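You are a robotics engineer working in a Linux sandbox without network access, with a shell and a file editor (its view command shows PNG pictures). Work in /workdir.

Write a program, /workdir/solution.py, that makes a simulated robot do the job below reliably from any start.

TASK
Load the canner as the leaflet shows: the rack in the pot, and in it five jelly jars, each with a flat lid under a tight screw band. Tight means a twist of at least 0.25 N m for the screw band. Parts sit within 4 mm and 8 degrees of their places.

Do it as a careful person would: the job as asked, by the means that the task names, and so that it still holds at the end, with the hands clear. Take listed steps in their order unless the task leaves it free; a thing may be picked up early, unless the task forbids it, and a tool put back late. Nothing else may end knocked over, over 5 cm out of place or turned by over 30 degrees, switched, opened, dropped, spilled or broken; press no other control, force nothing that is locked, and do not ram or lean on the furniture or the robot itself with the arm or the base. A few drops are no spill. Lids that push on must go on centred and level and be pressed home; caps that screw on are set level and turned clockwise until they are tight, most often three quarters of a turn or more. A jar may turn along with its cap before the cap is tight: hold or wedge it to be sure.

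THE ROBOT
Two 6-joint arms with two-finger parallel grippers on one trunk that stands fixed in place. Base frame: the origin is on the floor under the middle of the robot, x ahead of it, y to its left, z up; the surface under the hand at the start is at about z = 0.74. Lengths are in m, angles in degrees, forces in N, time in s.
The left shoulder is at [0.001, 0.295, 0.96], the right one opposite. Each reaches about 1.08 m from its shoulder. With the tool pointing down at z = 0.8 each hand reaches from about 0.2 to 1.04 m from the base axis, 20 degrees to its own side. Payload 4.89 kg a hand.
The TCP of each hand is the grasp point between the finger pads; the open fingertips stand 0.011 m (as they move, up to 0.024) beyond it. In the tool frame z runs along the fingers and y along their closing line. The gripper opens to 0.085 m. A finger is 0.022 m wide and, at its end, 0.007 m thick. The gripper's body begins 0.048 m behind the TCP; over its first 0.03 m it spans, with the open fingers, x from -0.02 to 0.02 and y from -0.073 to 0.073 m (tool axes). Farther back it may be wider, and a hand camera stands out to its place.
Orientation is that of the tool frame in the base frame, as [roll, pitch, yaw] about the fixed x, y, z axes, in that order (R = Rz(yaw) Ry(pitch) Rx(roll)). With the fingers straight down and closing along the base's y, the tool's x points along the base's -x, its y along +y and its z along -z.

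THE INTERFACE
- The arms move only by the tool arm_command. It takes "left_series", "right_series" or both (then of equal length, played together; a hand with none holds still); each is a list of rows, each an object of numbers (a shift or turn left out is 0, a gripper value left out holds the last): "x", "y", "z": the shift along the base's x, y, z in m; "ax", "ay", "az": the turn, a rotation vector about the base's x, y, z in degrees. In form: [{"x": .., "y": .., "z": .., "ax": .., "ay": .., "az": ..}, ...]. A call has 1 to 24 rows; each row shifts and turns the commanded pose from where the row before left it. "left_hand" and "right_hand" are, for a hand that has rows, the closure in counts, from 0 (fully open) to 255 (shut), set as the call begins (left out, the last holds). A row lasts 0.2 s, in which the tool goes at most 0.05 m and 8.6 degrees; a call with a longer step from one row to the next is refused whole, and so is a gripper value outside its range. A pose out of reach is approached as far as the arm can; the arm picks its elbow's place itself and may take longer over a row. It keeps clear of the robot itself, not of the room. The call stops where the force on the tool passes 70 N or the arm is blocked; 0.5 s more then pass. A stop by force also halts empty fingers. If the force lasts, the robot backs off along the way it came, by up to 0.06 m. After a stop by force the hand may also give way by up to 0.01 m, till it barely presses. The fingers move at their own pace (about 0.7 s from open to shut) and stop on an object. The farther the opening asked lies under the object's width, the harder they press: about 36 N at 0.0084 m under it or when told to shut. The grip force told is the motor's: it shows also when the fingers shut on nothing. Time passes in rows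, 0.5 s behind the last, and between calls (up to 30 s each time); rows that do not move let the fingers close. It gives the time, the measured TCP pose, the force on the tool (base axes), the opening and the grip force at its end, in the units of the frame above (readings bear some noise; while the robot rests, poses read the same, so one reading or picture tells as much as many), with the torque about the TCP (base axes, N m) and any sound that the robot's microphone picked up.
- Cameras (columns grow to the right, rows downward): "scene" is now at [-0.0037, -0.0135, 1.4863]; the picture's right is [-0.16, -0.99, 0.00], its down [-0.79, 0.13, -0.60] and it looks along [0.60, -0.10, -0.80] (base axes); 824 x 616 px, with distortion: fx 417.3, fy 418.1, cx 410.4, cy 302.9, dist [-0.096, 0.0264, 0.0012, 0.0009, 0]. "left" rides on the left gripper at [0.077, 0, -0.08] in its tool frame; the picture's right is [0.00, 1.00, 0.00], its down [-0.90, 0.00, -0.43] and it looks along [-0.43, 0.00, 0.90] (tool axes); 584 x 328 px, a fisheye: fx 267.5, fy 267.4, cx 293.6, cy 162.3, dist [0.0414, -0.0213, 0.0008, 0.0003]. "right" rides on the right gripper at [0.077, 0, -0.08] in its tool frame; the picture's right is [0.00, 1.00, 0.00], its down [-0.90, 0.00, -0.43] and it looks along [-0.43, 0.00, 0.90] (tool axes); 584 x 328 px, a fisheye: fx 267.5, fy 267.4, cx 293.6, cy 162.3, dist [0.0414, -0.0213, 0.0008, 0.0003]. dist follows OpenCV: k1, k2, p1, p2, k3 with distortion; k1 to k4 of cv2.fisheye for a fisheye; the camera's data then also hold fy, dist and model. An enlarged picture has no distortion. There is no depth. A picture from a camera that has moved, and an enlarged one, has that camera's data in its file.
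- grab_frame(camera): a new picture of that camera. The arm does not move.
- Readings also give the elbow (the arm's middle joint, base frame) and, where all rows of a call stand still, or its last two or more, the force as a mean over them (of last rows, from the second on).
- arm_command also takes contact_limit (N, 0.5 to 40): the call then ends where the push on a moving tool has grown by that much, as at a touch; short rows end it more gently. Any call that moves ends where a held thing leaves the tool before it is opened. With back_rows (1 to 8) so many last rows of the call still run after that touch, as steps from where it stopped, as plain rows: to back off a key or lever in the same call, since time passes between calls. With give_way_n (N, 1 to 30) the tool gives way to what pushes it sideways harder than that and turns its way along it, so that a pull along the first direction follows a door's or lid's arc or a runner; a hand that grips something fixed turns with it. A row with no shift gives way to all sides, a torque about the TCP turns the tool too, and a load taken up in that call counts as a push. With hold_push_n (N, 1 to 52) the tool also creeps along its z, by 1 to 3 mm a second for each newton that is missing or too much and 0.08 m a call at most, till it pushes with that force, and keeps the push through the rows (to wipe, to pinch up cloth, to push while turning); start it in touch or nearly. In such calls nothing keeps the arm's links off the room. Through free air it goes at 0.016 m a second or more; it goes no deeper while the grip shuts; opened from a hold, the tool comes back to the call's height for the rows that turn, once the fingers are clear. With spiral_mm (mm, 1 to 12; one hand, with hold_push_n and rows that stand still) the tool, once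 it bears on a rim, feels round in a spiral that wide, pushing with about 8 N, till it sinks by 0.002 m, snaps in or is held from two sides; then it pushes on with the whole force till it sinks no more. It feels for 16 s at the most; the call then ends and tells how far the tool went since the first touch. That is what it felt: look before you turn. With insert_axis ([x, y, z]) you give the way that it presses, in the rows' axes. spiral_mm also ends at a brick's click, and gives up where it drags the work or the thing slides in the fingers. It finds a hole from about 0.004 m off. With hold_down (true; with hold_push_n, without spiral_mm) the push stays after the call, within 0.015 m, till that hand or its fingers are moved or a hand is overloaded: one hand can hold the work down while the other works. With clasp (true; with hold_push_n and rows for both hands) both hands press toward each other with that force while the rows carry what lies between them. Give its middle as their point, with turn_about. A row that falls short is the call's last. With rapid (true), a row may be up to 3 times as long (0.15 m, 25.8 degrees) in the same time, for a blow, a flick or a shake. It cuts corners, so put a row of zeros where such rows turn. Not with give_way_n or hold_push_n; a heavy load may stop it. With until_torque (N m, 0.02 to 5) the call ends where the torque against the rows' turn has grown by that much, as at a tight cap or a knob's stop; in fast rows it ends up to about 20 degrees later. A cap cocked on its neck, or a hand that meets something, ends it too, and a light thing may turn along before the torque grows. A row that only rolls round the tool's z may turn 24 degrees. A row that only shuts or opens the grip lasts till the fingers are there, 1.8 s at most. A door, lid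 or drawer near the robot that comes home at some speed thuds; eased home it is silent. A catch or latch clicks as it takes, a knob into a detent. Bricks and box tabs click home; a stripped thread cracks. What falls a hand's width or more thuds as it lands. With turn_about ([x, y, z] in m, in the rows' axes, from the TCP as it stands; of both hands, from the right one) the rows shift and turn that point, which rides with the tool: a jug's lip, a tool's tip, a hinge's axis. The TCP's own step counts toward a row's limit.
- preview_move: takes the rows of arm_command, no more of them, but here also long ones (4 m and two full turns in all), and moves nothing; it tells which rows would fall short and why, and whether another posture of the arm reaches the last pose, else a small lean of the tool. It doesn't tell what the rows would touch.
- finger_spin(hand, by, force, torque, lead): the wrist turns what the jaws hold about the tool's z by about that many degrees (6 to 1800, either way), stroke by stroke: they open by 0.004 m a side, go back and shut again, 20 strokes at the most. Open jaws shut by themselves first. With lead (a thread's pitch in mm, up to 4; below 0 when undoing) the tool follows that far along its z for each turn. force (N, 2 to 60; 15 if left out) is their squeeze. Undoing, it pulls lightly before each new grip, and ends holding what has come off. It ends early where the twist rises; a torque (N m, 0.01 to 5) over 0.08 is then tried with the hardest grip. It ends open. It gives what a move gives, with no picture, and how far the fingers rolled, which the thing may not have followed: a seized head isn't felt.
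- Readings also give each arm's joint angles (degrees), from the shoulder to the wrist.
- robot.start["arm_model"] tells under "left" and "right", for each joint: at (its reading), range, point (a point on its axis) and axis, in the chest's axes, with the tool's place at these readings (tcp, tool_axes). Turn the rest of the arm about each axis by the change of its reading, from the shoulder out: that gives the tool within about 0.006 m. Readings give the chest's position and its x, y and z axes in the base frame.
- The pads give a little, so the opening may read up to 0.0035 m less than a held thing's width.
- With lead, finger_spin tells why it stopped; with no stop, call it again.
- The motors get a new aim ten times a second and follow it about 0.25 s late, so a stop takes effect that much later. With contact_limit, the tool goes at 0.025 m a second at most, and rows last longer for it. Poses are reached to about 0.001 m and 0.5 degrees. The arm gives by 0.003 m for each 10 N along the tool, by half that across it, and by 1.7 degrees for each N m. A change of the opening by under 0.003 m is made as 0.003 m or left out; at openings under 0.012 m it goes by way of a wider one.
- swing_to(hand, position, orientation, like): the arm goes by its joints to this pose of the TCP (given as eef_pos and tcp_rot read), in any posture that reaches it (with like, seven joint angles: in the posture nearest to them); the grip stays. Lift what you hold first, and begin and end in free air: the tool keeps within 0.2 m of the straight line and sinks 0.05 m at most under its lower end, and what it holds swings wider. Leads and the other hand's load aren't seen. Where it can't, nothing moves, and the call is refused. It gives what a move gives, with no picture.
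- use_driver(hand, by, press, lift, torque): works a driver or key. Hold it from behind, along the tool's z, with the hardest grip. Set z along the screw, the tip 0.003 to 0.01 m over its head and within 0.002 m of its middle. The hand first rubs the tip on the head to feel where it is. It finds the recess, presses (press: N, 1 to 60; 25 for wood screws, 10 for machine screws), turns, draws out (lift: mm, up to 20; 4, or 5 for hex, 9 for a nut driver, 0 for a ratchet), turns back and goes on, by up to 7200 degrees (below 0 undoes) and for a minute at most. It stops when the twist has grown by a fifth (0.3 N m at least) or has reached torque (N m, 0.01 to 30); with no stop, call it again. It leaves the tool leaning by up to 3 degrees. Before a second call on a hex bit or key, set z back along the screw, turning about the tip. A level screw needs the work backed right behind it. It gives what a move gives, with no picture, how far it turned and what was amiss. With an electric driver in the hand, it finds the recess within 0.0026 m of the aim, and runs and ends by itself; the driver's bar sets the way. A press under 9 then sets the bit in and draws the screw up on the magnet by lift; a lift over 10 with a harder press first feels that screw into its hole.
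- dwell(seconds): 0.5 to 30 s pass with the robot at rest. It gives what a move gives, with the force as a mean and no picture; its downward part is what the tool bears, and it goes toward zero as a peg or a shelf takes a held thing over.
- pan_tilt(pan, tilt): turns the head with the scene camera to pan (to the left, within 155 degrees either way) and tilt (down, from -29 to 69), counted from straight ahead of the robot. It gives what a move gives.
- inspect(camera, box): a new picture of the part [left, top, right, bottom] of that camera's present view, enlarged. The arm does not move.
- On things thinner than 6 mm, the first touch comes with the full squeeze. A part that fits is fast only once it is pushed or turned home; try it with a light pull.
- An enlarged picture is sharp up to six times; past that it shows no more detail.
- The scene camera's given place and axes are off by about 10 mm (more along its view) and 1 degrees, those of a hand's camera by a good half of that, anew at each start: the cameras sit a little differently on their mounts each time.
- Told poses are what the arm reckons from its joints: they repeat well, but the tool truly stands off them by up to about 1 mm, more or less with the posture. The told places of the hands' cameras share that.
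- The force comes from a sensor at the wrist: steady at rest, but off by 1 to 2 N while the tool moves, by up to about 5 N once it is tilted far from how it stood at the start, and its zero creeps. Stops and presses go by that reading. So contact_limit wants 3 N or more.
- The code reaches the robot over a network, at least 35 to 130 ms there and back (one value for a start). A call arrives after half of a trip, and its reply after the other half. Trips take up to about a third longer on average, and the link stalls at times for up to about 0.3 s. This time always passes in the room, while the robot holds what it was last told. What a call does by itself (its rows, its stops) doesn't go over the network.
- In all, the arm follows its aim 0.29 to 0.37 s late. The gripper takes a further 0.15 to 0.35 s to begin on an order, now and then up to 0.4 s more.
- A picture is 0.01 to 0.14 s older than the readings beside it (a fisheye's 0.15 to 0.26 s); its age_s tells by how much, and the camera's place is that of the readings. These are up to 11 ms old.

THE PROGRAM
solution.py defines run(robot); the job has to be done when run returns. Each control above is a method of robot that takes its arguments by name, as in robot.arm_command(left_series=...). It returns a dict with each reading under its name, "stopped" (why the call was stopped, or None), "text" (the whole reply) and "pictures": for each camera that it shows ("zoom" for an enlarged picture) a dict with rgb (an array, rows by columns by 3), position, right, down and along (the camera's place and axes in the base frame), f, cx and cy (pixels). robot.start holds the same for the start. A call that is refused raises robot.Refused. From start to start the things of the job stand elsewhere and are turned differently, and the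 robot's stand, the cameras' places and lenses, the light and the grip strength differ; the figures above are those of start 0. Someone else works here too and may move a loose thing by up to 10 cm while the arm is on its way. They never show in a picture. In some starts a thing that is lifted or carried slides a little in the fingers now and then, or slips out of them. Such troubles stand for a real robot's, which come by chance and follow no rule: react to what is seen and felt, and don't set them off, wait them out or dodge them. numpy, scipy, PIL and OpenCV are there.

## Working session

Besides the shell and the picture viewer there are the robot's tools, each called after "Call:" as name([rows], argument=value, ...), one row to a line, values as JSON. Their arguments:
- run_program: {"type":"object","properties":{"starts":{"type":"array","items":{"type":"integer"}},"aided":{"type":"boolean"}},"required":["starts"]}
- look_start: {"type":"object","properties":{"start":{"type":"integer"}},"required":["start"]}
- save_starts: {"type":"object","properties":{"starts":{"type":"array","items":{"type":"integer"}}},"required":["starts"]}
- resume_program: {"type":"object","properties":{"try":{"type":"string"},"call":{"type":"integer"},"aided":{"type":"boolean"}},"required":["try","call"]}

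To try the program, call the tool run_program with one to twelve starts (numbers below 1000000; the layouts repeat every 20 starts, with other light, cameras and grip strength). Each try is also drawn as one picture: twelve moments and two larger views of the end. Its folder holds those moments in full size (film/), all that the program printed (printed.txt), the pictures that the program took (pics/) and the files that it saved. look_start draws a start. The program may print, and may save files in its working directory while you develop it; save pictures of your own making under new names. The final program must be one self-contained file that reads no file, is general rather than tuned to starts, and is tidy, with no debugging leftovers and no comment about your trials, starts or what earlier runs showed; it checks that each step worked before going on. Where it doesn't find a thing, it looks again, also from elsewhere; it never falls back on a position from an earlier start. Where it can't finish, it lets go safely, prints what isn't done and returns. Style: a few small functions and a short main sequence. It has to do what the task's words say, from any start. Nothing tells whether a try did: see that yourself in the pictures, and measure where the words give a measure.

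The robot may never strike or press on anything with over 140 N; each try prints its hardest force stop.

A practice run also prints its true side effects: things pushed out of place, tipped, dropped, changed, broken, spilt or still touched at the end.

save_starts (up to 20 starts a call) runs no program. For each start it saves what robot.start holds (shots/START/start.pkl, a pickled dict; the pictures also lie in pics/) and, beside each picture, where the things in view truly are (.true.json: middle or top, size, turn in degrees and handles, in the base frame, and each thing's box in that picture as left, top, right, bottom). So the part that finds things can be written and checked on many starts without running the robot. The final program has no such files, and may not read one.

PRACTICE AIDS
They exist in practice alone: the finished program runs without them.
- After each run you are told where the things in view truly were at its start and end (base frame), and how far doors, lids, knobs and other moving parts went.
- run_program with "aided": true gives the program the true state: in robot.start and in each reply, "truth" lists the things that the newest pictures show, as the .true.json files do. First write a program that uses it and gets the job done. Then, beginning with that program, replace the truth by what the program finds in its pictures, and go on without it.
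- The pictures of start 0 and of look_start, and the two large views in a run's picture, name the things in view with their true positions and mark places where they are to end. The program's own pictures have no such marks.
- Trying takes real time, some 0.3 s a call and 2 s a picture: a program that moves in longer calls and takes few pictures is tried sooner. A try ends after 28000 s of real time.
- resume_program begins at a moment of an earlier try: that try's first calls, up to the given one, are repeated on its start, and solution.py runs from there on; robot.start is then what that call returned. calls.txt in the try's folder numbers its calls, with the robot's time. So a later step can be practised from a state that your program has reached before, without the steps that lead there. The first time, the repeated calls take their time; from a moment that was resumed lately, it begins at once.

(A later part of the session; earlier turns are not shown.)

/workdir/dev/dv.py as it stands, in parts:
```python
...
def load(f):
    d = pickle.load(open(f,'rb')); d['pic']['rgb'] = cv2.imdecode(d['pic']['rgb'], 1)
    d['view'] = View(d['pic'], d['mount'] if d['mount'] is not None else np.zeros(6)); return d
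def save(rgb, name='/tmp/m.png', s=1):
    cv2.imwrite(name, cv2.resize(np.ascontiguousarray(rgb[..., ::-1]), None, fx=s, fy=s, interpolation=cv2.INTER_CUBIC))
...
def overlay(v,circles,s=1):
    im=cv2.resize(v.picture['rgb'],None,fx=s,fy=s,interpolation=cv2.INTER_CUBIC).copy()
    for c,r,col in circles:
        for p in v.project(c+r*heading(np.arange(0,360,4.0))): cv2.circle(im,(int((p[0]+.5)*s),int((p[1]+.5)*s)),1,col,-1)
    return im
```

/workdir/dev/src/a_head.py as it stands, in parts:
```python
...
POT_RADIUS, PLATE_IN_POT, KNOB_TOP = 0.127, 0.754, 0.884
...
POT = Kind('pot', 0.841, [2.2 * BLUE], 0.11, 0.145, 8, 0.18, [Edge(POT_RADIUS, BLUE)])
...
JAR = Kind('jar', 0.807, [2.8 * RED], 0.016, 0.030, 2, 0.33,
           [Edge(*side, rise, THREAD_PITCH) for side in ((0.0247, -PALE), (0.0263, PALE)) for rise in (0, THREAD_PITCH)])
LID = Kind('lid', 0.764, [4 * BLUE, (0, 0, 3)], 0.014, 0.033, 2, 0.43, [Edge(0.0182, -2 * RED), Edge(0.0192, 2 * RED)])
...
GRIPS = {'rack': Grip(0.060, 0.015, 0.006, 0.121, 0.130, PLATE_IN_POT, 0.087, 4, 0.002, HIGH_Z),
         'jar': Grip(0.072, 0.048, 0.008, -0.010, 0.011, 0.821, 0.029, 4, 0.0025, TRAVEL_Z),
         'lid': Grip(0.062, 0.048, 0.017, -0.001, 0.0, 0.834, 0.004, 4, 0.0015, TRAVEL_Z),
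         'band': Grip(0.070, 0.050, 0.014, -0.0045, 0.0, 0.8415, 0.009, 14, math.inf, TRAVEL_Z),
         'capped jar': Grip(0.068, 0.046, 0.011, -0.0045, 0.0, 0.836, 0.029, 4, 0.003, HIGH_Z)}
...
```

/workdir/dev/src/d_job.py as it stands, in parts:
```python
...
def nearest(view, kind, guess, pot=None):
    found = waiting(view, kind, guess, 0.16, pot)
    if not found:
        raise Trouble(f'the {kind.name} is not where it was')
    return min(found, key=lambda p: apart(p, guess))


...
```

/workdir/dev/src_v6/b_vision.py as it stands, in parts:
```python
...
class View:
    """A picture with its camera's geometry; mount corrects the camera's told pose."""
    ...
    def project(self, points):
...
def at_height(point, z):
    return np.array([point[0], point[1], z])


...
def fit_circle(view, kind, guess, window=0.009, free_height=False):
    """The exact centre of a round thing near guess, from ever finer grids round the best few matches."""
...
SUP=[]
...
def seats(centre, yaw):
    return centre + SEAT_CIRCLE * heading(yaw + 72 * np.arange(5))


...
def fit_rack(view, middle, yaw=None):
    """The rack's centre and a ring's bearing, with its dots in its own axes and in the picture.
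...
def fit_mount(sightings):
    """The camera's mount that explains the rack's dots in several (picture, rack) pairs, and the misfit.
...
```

View /tmp/m2.png

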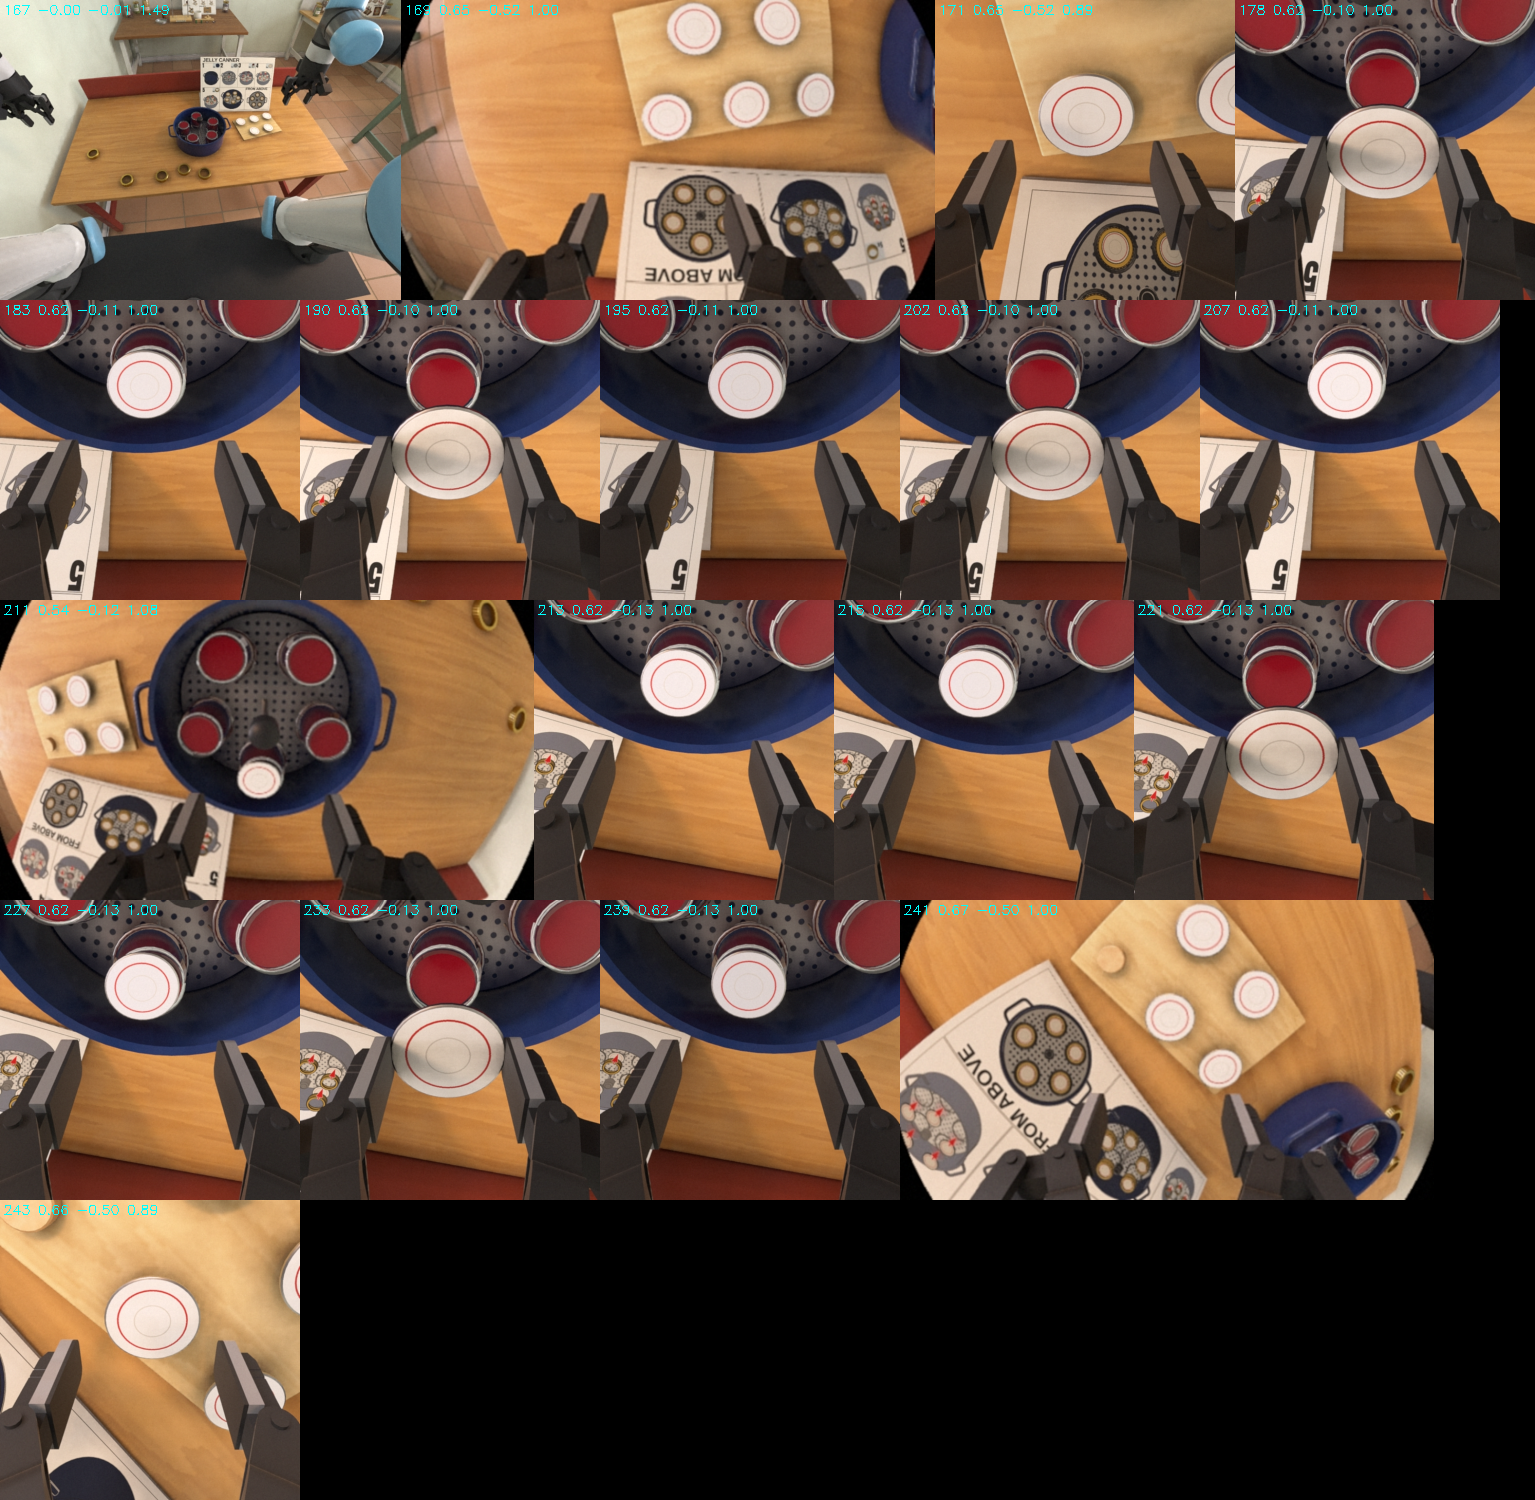

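View /tmp/m.png

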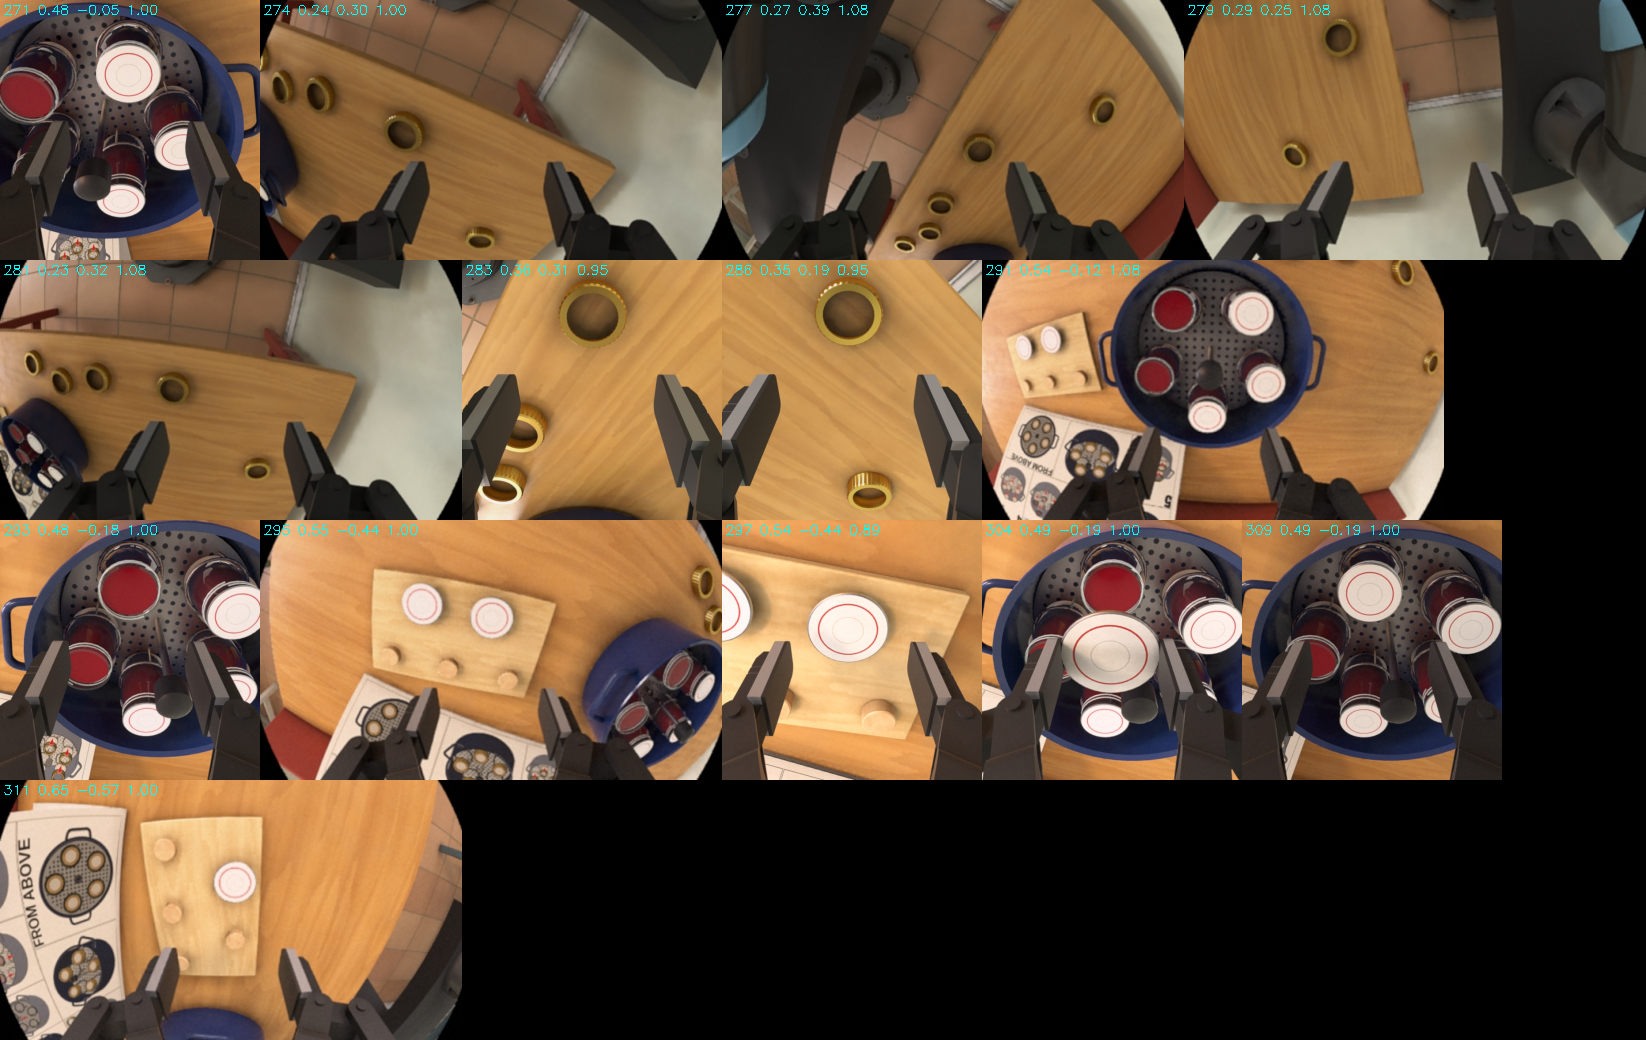

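```bash
cd /workdir; cat runs/031_start60/pics/178_zoom.json; echo; cat runs/031_start60/pics/169_right.json; echo; ls runs/031_start60/pics | grep png | head -40 | tr '\n' ' '; cat dev/dv.py; cat dev/src/z_dev.py; cat dev/build.sh; cat dev/ed.py
```

```text
{"position": [0.6165, -0.1046, 1.004], "right": [-0.0101, 0.9999, -0.0002], "down": [0.9008, 0.0092, 0.4341], "along": [0.4341, 0.0042, -0.9008], "f": 531.9, "cx": 296.3, "cy": 170.6, "age_s": 0.169}
{"position": [0.6461, -0.5215, 1.0041], "right": [0.0072, 1.0, 0.0055], "down": [0.9018, -0.0088, 0.4321], "along": [0.4321, 0.0018, -0.9018], "f": 267.5, "cx": 293.6, "cy": 162.3, "fy": 267.4, "dist": [0.0414, -0.0213, 0.0008, 0.0003], "model": "fisheye", "age_s": 0.166}
000_left.png 000_right.png 000_scene.png 005_scene.png 007_scene.png 009_left.png 011_left.png 014_left.png 016_left.png 019_left.png 021_left.png 024_left.png 026_left.png 043_right.png 045_right.png 048_right.png 050_right.png 053_right.png 066_right.png 070_scene.png 072_right.png 074_zoom.png 082_zoom.png 083_right.png 089_zoom.png 092_right.png 094_zoom.png 101_zoom.png 102_right.png 108_zoom.png 110_right.png 113_zoom.png 120_zoom.png 121_right.png 127_zoom.png 129_right.png 131_zoom.png 138_zoom.png 139_right.png 145_zoom.png import pickle, glob, sys, importlib.util, os
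import numpy as np, cv2
np.set_printoptions(precision=4, suppress=True, linewidth=200)
src = ''.join(open('/workdir/dev/src/'+f).read() for f in ('a_head.py','b_vision.py','c_arm.py','d_job.py'))
def NOTE(*a): pass
exec(compile(src, 'src', 'exec'))
NAMES = dict(jar='jelly jar', lid='flat lid', band='screw band', pot='canner pot', rack='jar rack')
def load(f):
    d = pickle.load(open(f,'rb')); d['pic']['rgb'] = cv2.imdecode(d['pic']['rgb'], 1)
    d['view'] = View(d['pic'], d['mount'] if d['mount'] is not None else np.zeros(6)); return d
def save(rgb, name='/tmp/m.png', s=1):
    cv2.imwrite(name, cv2.resize(np.ascontiguousarray(rgb[..., ::-1]), None, fx=s, fy=s, interpolation=cv2.INTER_CUBIC))
def things(d, name): return [t for t in d['truth'] if t['name']==NAMES[name]]
def overlay(v,circles,s=1):
    im=cv2.resize(v.picture['rgb'],None,fx=s,fy=s,interpolation=cv2.INTER_CUBIC).copy()
    for c,r,col in circles:
        for p in v.project(c+r*heading(np.arange(0,360,4.0))): cv2.circle(im,(int((p[0]+.5)*s),int((p[1]+.5)*s)),1,col,-1)
    return im


# ================================================================ development only
import pickle, time, traceback
_LOG = []
_S = dict(truth=[], n=0, arms={}, seen={})
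np.set_printoptions(precision=4, suppress=True, linewidth=200)
NAMES = dict(jar='jelly jar', lid='flat lid', band='screw band', pot='canner pot', rack='jar rack')
RISE = dict(jar=JAR.z - 0.779, lid=0.001, band=0.008, pot=0.0505, rack=-0.060)


def P(*a):
    if not _LOG:
        _LOG.append(open('log.txt', 'w'))
    print(*a, file=_LOG[0], flush=True)


def NOTE(*a):
    P('  #', *[x for x in a if not isinstance(x, View)])


def STATE(arm, near):
    """true state round a jar, from a new picture"""
    if not _S['truth']:
        return
    arm.robot.grab_frame(camera=arm.side)
    out, yaws = [], {}
    for name in NAMES:
        T = [t for t in _S['truth'] if t['name'] == NAMES[name]]
        if T:
            t = min(T, key=lambda t: apart(t['centre'], near))
            if name in ('pot', 'rack') or apart(t['centre'], near) < 0.02:
                out.append('%s %s y%d t%d' % (name, t['centre'], t['yaw'], t['tilt'])); yaws[name] = t['yaw']
    P('   TRUE', ' | '.join(out), 'REL %d' % ((yaws['band'] - yaws['jar'] + 180) % 360 - 180) if 'band' in yaws and 'jar' in yaws else '')


def truth_near(name, p):
    name = 'band' if name == 'capped jar' else name
    T = [t for t in _S['truth'] if t['name'] == NAMES[name]]
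    if not T:
        return None, None
    t = min(T, key=lambda t: np.linalg.norm(np.array(t['centre']) + RISE[name] * UP - p))
    return np.array(t['centre']) + RISE[name] * UP, t


class Spy:
    def __init__(s, robot):
        s._r, s.start, s.Refused, s._n, s._last = robot, robot.start, robot.Refused, 0, robot.start
        _S['truth'] = robot.start.get('truth') or []

    def __getattr__(s, name):
        def call(**kw):
            s._n += 1
            if s._last['clock'] > 1150: raise RuntimeError('dev time guard')
            r = getattr(s._r, name)(**kw)
            if r.get('truth'):
                _S['truth'] = r['truth']
            if name in ('grab_frame', 'inspect'):
                pic = dict(list(r['pictures'].values())[0])
                pic['rgb'] = cv2.imencode('.png', pic['rgb'])[1]
                side = kw['camera']
                arm = _S['arms'].get(side)
                stack = [f.name for f in traceback.extract_stack()[:-1] if f.name[0] != '_' and f.name not in ('<module>', 'retry', 'run', 'look', 'run_path')][-3:]
                pickle.dump(dict(pic=pic, truth=r.get('truth'), cam=side, zoom=name == 'inspect', stack=stack, mount=arm and arm.mount,
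                                 p=s._last.get(side + '_eef_pos'), rot=s._last.get(side + '_tcp_rot'), w=s._last.get(side + '_width')),
                            open('v%04d.pkl' % s._n, 'wb'))
                P('%4d' % s._n, 'PIC', side, name[:4], '/'.join(stack))
            else:
                s._last = r
                for side in ('left', 'right'):
                    if side + '_series' in kw or kw.get('hand') == side:
                        g = lambda k: r.get(side + '_' + k)
                        arm = _S['arms'].get(side)
                        rows = kw.get(side + '_series', [])
                        aim = arm.tcp + np.sum([[w.get(k, 0) for k in 'xyz'] for w in rows] + [[0, 0, 0]], 0) if arm else 0
                        opt = {k.replace(side + '_', ''): v for k, v in kw.items() if not k.endswith('series')}
                        ex = [k[:70] for k in r if 'reach' in k or 'sound' in k or 'heard' in k]
                        P('%4d %6.1f' % (s._n, r['clock']), side[0], len(rows), opt or '', g('eef_pos'), 'd', np.round((g('eef_pos') - aim) * 1000, 1), g('tcp_rot'),
                          'F', g('mean force') or g('force'), 'T', g('wrist_torque'), 'w', g('width'), g('gripper_force'), (r['stopped'] or '')[:100], ex or '',
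                          [r[k] for k in r if 'sound' in k] or '')
            return r
        return call


_init = Arm.__init__


def _init2(self, robot, side):
    if side not in robot.start['pictures']:
        robot.start['pictures'][side] = robot.grab_frame(camera=side)['pictures'][side]
    _init(self, robot, side)
    _S['arms'][side] = self


Arm.__init__ = _init2
_fit_circle, _fit_rack, _fit_mount, _handles = fit_circle, fit_rack, fit_mount, handle_bearing
OVERRIDE = set()


def fit_circle(view, kind, guess, **o):
    try:
        c = _fit_circle(view, kind, guess, **o)
    except Trouble:
        P('     fit', kind.name, 'FAILS near', guess, 'sup %.2f' % SUP[0])
        raise
    t, info = truth_near(kind.name, guess if c is None else c)
    err = ''
    if t is not None and c is not None:
        a = bearing(c - view.origin)
        err = 'err(away,side,z) %s tilt %s' % (np.round(np.array([heading(a), heading(a + 90), UP]) @ (c - t) * 1000, 1), info['tilt'])
    P('     fit', kind.name, o or '', c, 'sup %.2f' % SUP[0], 'spot', np.round(SC[:1], 2), err)
    if t is not None and kind.name in OVERRIDE and np.linalg.norm(t - guess) < 0.02:
        return t if o.get('free_height') else at_height(t, guess[2])
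    return c


def fit_rack(view, middle, yaw=None):
    try:
        r = _fit_rack(view, middle, yaw)
    except Trouble:
        P('     fit rack FAILS')
        raise
    t, info = truth_near('rack', middle)
    if r is None:
        P('     fit rack None')
    else:
        P('     fit rack', r.centre, '%.1f' % r.yaw, len(r.dots), '' if t is None else 'err %s %.1f' % (np.round((r.centre - t) * 1000, 1), (r.yaw - info['yaw'] - 90 + 36) % 72 - 36))
    return r


def fit_mount(s):
    m, e = _fit_mount(s)
    P('     mount', np.round(m[:3] * 1000, 1), np.round(np.degrees(m[3:]), 2), 'misfit %.1f' % (e * 1000))
    return m, e


def handle_bearing(view, pot):
    a = _handles(view, pot)
    t, info = truth_near('pot', pot)
    P('     handles', a, '' if t is None else 'err %.0f' % ((a - info['yaw'] + 90) % 180 - 90))
    return a


_run = run


def run(robot):
    t0 = time.time()
    try:
        (globals().get('experiment') or _run)(Spy(robot))
    except Exception:
        P(traceback.format_exc())
        print(traceback.format_exc()[-300:])
    P('real time', time.time() - t0, 'cpu', time.process_time())
#!/bin/bash
# build.sh [extra files]: development build
cd /workdir/dev; cat src/a_head.py src/b_vision.py src/c_arm.py src/d_job.py src/z_dev.py "$@" > ../solution.py; python3 -m py_compile ../solution.py && wc -l ../solution.py
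def edit(p, *pairs):
    p='/workdir/dev/src/'+p
    s=open(p).read()
    for a,b in pairs:
        assert s.count(a)==1,(p,a,s.count(a))
        s=s.replace(a,b)
    open(p,'w').write(s)
```

```bash
cd /workdir/dev; cat > cv.py <<'E'
from dv import *
import json
def pic(run,n):
    f=glob.glob('/workdir/runs/%s/pics/%03d_*.png'%(run,n))[0]
    p=json.load(open(f[:-4]+'.json')); p['rgb']=cv2.imread(f)[...,::-1].copy(); return p
def mount_of(run,ns,mid):
    s=[(pic(run,n),fit_rack(View(pic(run,n)),mid)) for n in ns]
    return fit_mount(s)
E
cat > d1.py <<'E'
from cv import *
run='031_start60'
v=View(pic(run,53)); pot=fit_circle(v,POT,nearest(v,POT,np.array([0.62,-0.13,0.841])),window=0.015); print(pot)
m,e=mount_of(run,(43,45,48,50),at_height(pot,PLATE_IN_POT)); print(m,e)
v=View(pic(run,211),m); pot=fit_circle(v,POT,nearest(v,POT,pot),window=0.015); r=fit_rack(v,at_height(pot,PLATE_IN_POT)); 
S=seats(r.centre,r.yaw); s=S[S[:,0].argmax()]; print(pot,r.centre,s)
ims=[]
for n in (178,183,190,195,202,207,213,215,221,227,233,239):
    v=View(pic(run,n),m)
    k=JAR if n in (178,190,202,221,233) else LID
    c=fit_circle(v,k,at_height(s,GRIPS[k.name].seated)); print(n,k.name,c,np.round((c-s)[:2]*1000,1),SUP)
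    im=overlay(v,[(at_height(c,0.834),0.026,(0,255,0))]+([(c,0.0247,(255,255,0))] if k is JAR else []),2)
    p=v.project(c).astype(int)*2; ims.append(im[max(p[1]-200,0):max(p[1]-200,0)+400,p[0]-200:p[0]+200])
save(np.vstack([np.hstack(ims[i:i+4]) for i in (0,4,8)]))
E
python3 d1.py
```

```text
[ 0.6228 -0.1151  0.841 ]
[ 0.0003 -0.0028 -0.0035  0.007   0.0135 -0.0155] 0.000445915801598001
[ 0.6177 -0.1111  0.841 ] [ 0.6179 -0.1115  0.754 ] [ 0.6957 -0.1059  0.754 ]
178 jar [ 0.6952 -0.1044  0.821 ] [-0.4  1.5] [np.float64(0.5795285083896978)]
183 lid [ 0.6955 -0.1075  0.834 ] [-0.1 -1.5] [np.float64(0.972359504256741)]
190 jar [ 0.6954 -0.1067  0.821 ] [-0.3 -0.8] [np.float64(0.5879057089039297)]
195 lid [ 0.6951 -0.1091  0.834 ] [-0.6 -3.2] [np.float64(0.9707790034767569)]
202 jar [ 0.6951 -0.1075  0.821 ] [-0.6 -1.5] [np.float64(0.5952654346471008)]
207 lid [ 0.6958 -0.1103  0.834 ] [ 0.1 -4.4] [np.float64(0.9745458174929049)]
213 lid [ 0.6954 -0.1101  0.834 ] [-0.3 -4.2] [np.float64(0.975176916665258)]
215 lid [ 0.6957 -0.1103  0.834 ] [-0.  -4.4] [np.float64(0.9724763652286279)]
221 jar [ 0.6959 -0.1082  0.821 ] [ 0.3 -2.3] [np.float64(0.6478300829014296)]
227 lid [ 0.6973 -0.1124  0.834 ] [ 1.7 -6.5] [np.float64(0.9725577883846928)]
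233 jar [ 0.6966 -0.1098  0.821 ] [ 1.  -3.9] [np.float64(0.625649825775803)]
239 lid [ 0.6972 -0.1097  0.834 ] [ 1.5 -3.8] [np.float64(0.9717778308630483)]
```

View /tmp/m.png

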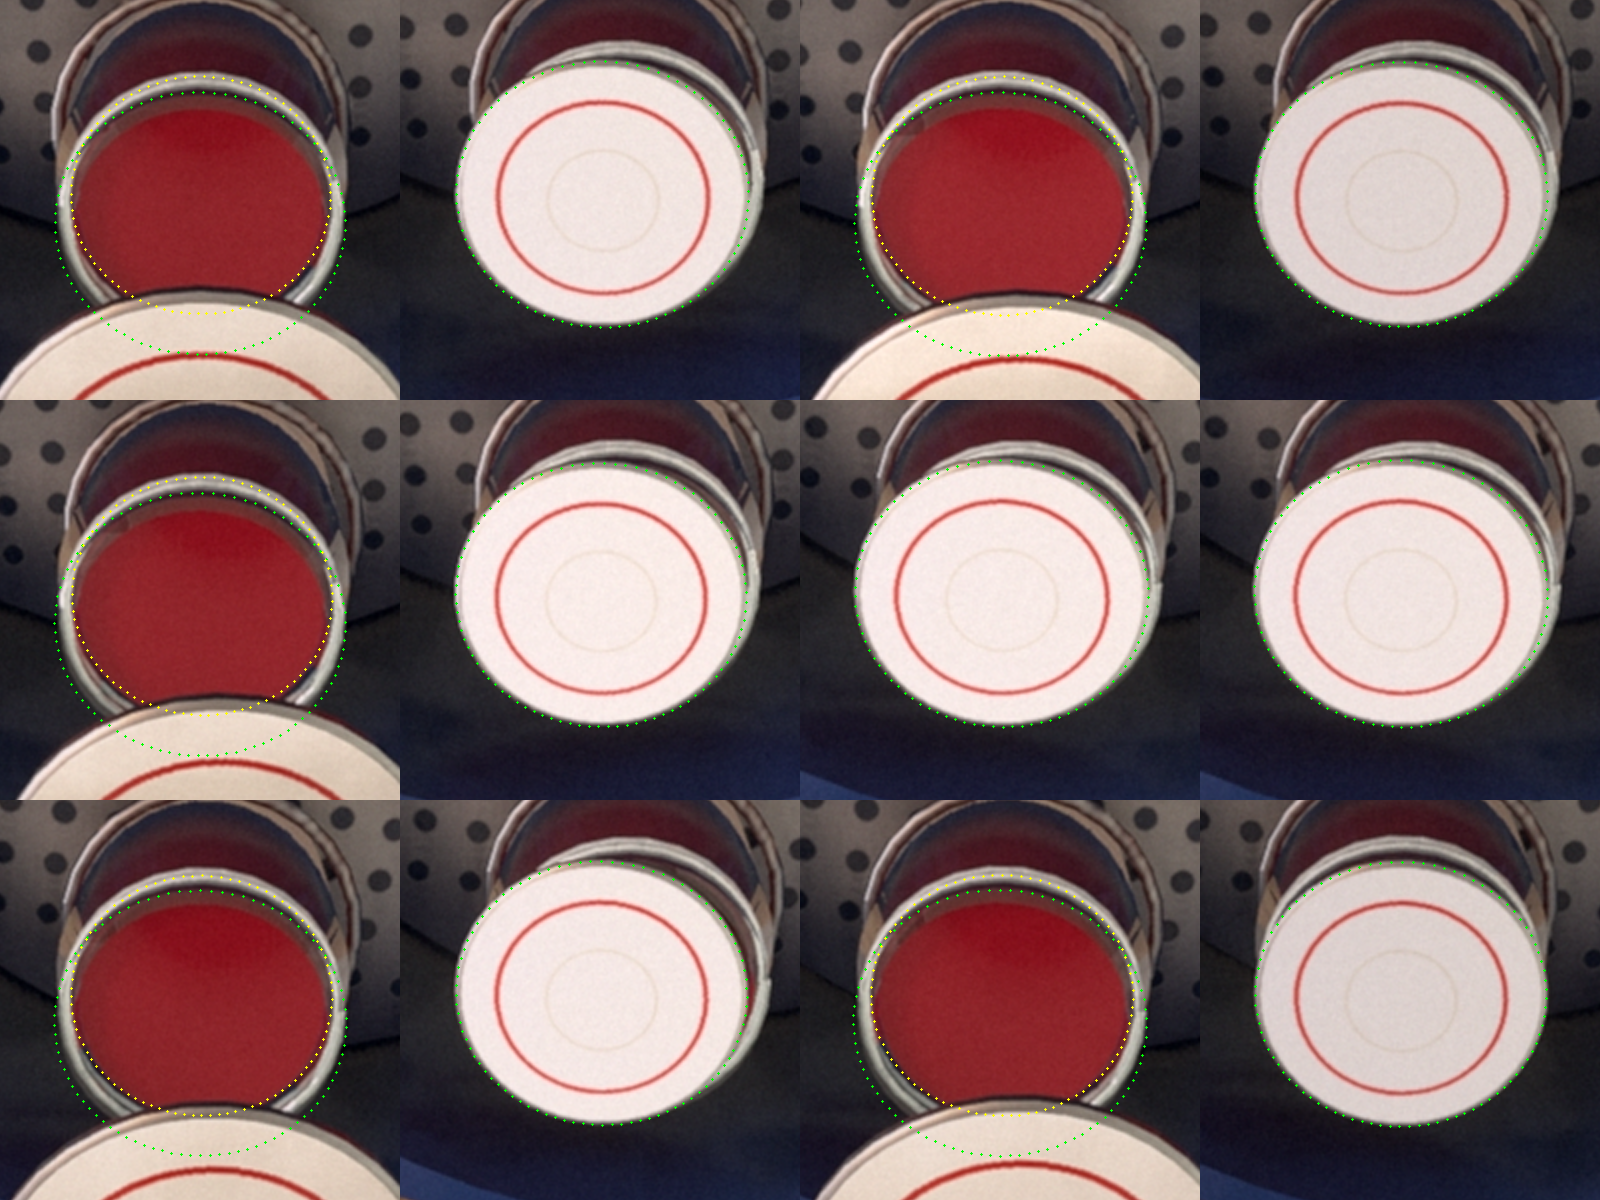

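```bash
cd /workdir/dev; sed -n 168,186p ../runs/031_start60/calls.txt; cat x6.py; grep -h -B12 "placed" ../runs/030_start*/log.txt | grep -A1 "fit lid" | grep placed | awk '{gsub(/[\[\]]/,""); print sqrt($3*$3+$4*$4)}' | sort -n | awk '{a[NR]=$1} END{print NR, a[int(NR*.5)], a[int(NR*.9)], a[int(NR*.95)], a[NR-3],a[NR-2],a[NR-1],a[NR]}'
```

```text
168 230.8 s arm_command
169 232.2 s arm_command
170 233.5 s arm_command
171 234.6 s arm_command
172 234.6 s inspect
173 236.1 s arm_command
174 237.7 s arm_command
175 238.7 s arm_command
176 240.0 s arm_command
177 240.0 s inspect
178 242.9 s arm_command
179 245.7 s arm_command
180 245.8 s grab_frame
181 247.3 s arm_command
182 247.4 s inspect
183 248.5 s arm_command
184 248.5 s inspect
185 249.8 s arm_command
186 251.5 s arm_command


def recover(arms, kind, canner, guess):
    grip = GRIPS[kind.name]
    arm, holder = share_out(arms, guess)
    number = min(range(5), key=lambda k: apart(canner.seat(k, kind), arm.shoulder))
    try:
        centre, *plan = approach(arm, kind, guess, canner, number)
    except Trouble as e:
        P('   approach', e)
        centre, *plan = approach_fallen(arm, holder, kind, guess, canner, number)
    grasp(arm, kind, centre, plan[0])
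    carry(arm, kind, at_height(arm.tcp, TRAVEL_Z))
    if len(plan) > 2:
        plan[2]()
    stance, target = plan[1], canner.seat(number, kind)
    offset = target - tcp_for(target, grip, stance)
    carry(arm, kind, at_height(target - offset, TRAVEL_Z), stance=stance)
    try:
        held = fit_circle(arm.look(zoom=True), kind, arm.tcp + offset - 0.002 * UP, free_height=True) - arm.tcp
        P('RESULT', kind.name, 'fallen' if len(plan) > 2 else 'plain', np.round((held - offset) * 1000, 1), 'sup %.2f' % SUP[0])
    finally:
        arm.go(at_height(arm.tcp, 0.87))
        arm.jaws(grip.opening)
        arm.rise()


def experiment(robot):
    arms, canner = (Arm(robot, 'left'), Arm(robot, 'right')), Canner()
    put_rack(arms, canner)
    rng = np.random.default_rng(int(canner.pot[0] * 1e4))
    for kind in (LID, BAND):
        grip = GRIPS[kind.name]
        places = search(arms, kind, canner.pot)[:5 if kind is LID else 1]
        origins = []
        for n, guess in enumerate(places):
            try:
                arm, holder = share_out(arms, guess)
                number = min(range(5), key=lambda k: apart(canner.seat(k, kind), arm.shoulder))
                centre, taking, setting = approach(arm, kind, guess, canner, number)
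                origins.append(centre)
                grasp(arm, kind, centre, taking)
                home = arm.tcp
                if kind is BAND:
                    arm.rise()
                    take_anew(arm, holder, kind, taking[1], True, taking[1])
                    arm.go(at_height(home, TRAVEL_Z), stance=taking)
                    arm.go(home + 0.01 * UP)
                    arm.jaws(grip.opening)
                else:
                    arm.go(home + rng.uniform(0.05, 0.13) * UP + np.append(rng.normal(0, 0.005, 2), 0))
                    arm.send([np.append(0.02 * UP + np.append(rng.normal(0, 0.003, 2), 0), np.zeros(3))] * 2 + [STILL], grip.opening)
                arm.rise()
            except Trouble as e:
                P('TROUBLE in setup', e)
                origins.append(guess)
        for guess in origins[:5]:
            try:
                recover(arms, kind, canner, guess)
            except Trouble as e:
                P('TROUBLE', e)
                for a in arms:
                    a.jaws(grip.opening)
                with suppress(Trouble):
                    park(arms)
    park(arms)
74 0.761577 4.04969 4.58803 4.81664 4.84665 4.90306 5.14296
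```

```bash
cd /workdir/dev; sed -n 139,168p ../runs/031_start60/calls.txt | tr '\n' ';'; python3 - <<'E'
import glob,re,numpy as np,collections
R=collections.defaultdict(list)
for f in sorted(glob.glob('/workdir/runs/030_start*/log.txt')+glob.glob('/workdir/runs/02[4-9]_start*/log.txt')):
    kind=None
    L=open(f).read().split('\n')
    for i,l in enumerate(L):
        m=re.match(r'\s*# plan (jar|lid|band|capped jar) (\d)',l)
        if m: kind=m.group(1); num=m.group(2)
        m=re.match(r'\s*# placed \[(.*)\]',l)
        if m:
            v=np.array(m.group(1).split(),float); R[kind].append((np.hypot(*v[:2]),f.split('/')[3],i,num,v))
for k,v in R.items():
    d=np.array([x[0] for x in v]); print(k,len(d),np.percentile(d,[50,80,90,95,100]).round(1))
for x in R['lid']:
    if x[0]>1.3: print(x)
E
```

```text
139 196.2 s pan_tilt;140 196.3 s grab_frame;141 200.0 s arm_command;142 200.0 s grab_frame;143 201.6 s arm_command;144 201.7 s inspect;145 202.8 s arm_command;146 204.2 s arm_command;147 205.7 s arm_command;148 207.3 s arm_command;149 210.2 s arm_command;150 210.3 s inspect;151 211.7 s arm_command;152 213.3 s arm_command;153 214.6 s arm_command;154 215.8 s arm_command;155 215.8 s inspect;156 217.1 s arm_command;157 218.8 s arm_command;158 220.3 s arm_command;159 221.5 s arm_command;160 222.6 s arm_command;161 222.6 s inspect;162 224.1 s arm_command;163 225.6 s arm_command;164 226.7 s arm_command;165 228.0 s arm_command;166 228.0 s inspect;167 229.3 s arm_command;168 230.8 s arm_command;jar 96 [0.7 1.2 1.4 1.4 3.6]
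lid 121 [0.7 1.7 3.9 4.6 5.1]
band 88 [0.6 1.  1.2 1.7 2. ]
capped jar 78 [0.8 1.1 1.5 1.8 2. ]
(np.float64(4.244997055358224), '024_start10', 235, '0', array([ 1.1, -4.1,  0. ]))
(np.float64(4.6097722286464435), '024_start10', 304, '2', array([4.6, 0.3, 0. ]))
(np.float64(4.588027898781784), '024_start10', 373, '4', array([-4.3,  1.6,  0. ]))
(np.float64(2.5495097567963922), '024_start15', 224, '0', array([1.1, 2.3, 0. ]))
(np.float64(3.622154055254967), '024_start15', 295, '2', array([3.6, 0.4, 0. ]))
(np.float64(1.7691806012954132), '024_start15', 340, '3', array([1.3, 1.2, 0. ]))
(np.float64(1.94164878389476), '024_start15', 359, '3', array([1.6, 1.1, 0. ]))
(np.float64(2.4186773244895647), '024_start7', 295, '3', array([0.3, 2.4, 0. ]))
(np.float64(1.47648230602334), '025_start29', 300, '3', array([1.3, 0.7, 0. ]))
(np.float64(3.5014282800023193), '030_start40', 244, '0', array([ 0.1, -3.5,  0. ]))
(np.float64(1.3038404810405297), '030_start40', 288, '1', array([-0.1, -1.3,  0. ]))
(np.float64(3.104834939252005), '030_start40', 363, '4', array([-3. , -0.8,  0. ]))
(np.float64(2.473863375370596), '030_start40', 382, '4', array([-2.4, -0.6,  0. ]))
(np.float64(1.7204650534085253), '030_start40', 401, '4', array([-1.4, -1. ,  0. ]))
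(np.float64(4.049691346263318), '030_start44', 274, '2', array([2.2, 3.4, 0. ]))
(np.float64(4.816637831516918), '030_start46', 331, '4', array([4.8, 0.4, 0. ]))
(np.float64(4.588027898781785), '030_start49', 296, '3', array([-4.4,  1.3,  0. ]))
(np.float64(1.7204650534085253), '030_start51', 313, '3', array([-1. , -1.4,  0. ]))
(np.float64(4.903060268852505), '030_start51', 332, '3', array([-1. , -4.8,  0. ]))
(np.float64(1.47648230602334), '030_start51', 376, '4', array([-0.7,  1.3,  0. ]))
(np.float64(1.6401219466856725), '030_start52', 271, '2', array([-1.3, -1. ,  0. ]))
(np.float64(2.596150997149434), '030_start53', 290, '1', array([2.5, 0.7, 0. ]))
(np.float64(4.5793012567421245), '030_start53', 334, '2', array([ 3.9, -2.4,  0. ]))
(np.float64(4.1), '030_start53', 378, '3', array([-4.1,  0. ,  0. ]))
(np.float64(3.5735136770411273), '030_start53', 422, '4', array([ 1.1, -3.4,  0. ]))
(np.float64(1.8), '030_start56', 298, '3', array([ 0. , -1.8,  0. ]))
(np.float64(4.846648326421054), '030_start56', 317, '3', array([-1.8, -4.5,  0. ]))
(np.float64(3.9204591567825315), '030_start56', 361, '4', array([ 0.4, -3.9,  0. ]))
(np.float64(5.142956348249516), '030_start59', 224, '0', array([2.3, 4.6, 0. ]))
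(np.float64(1.40356688476182), '030_start59', 293, '2', array([-1.4, -0.1,  0. ]))
(np.float64(4.365775990588614), '030_start59', 318, '3', array([-1.5, -4.1,  0. ]))
```

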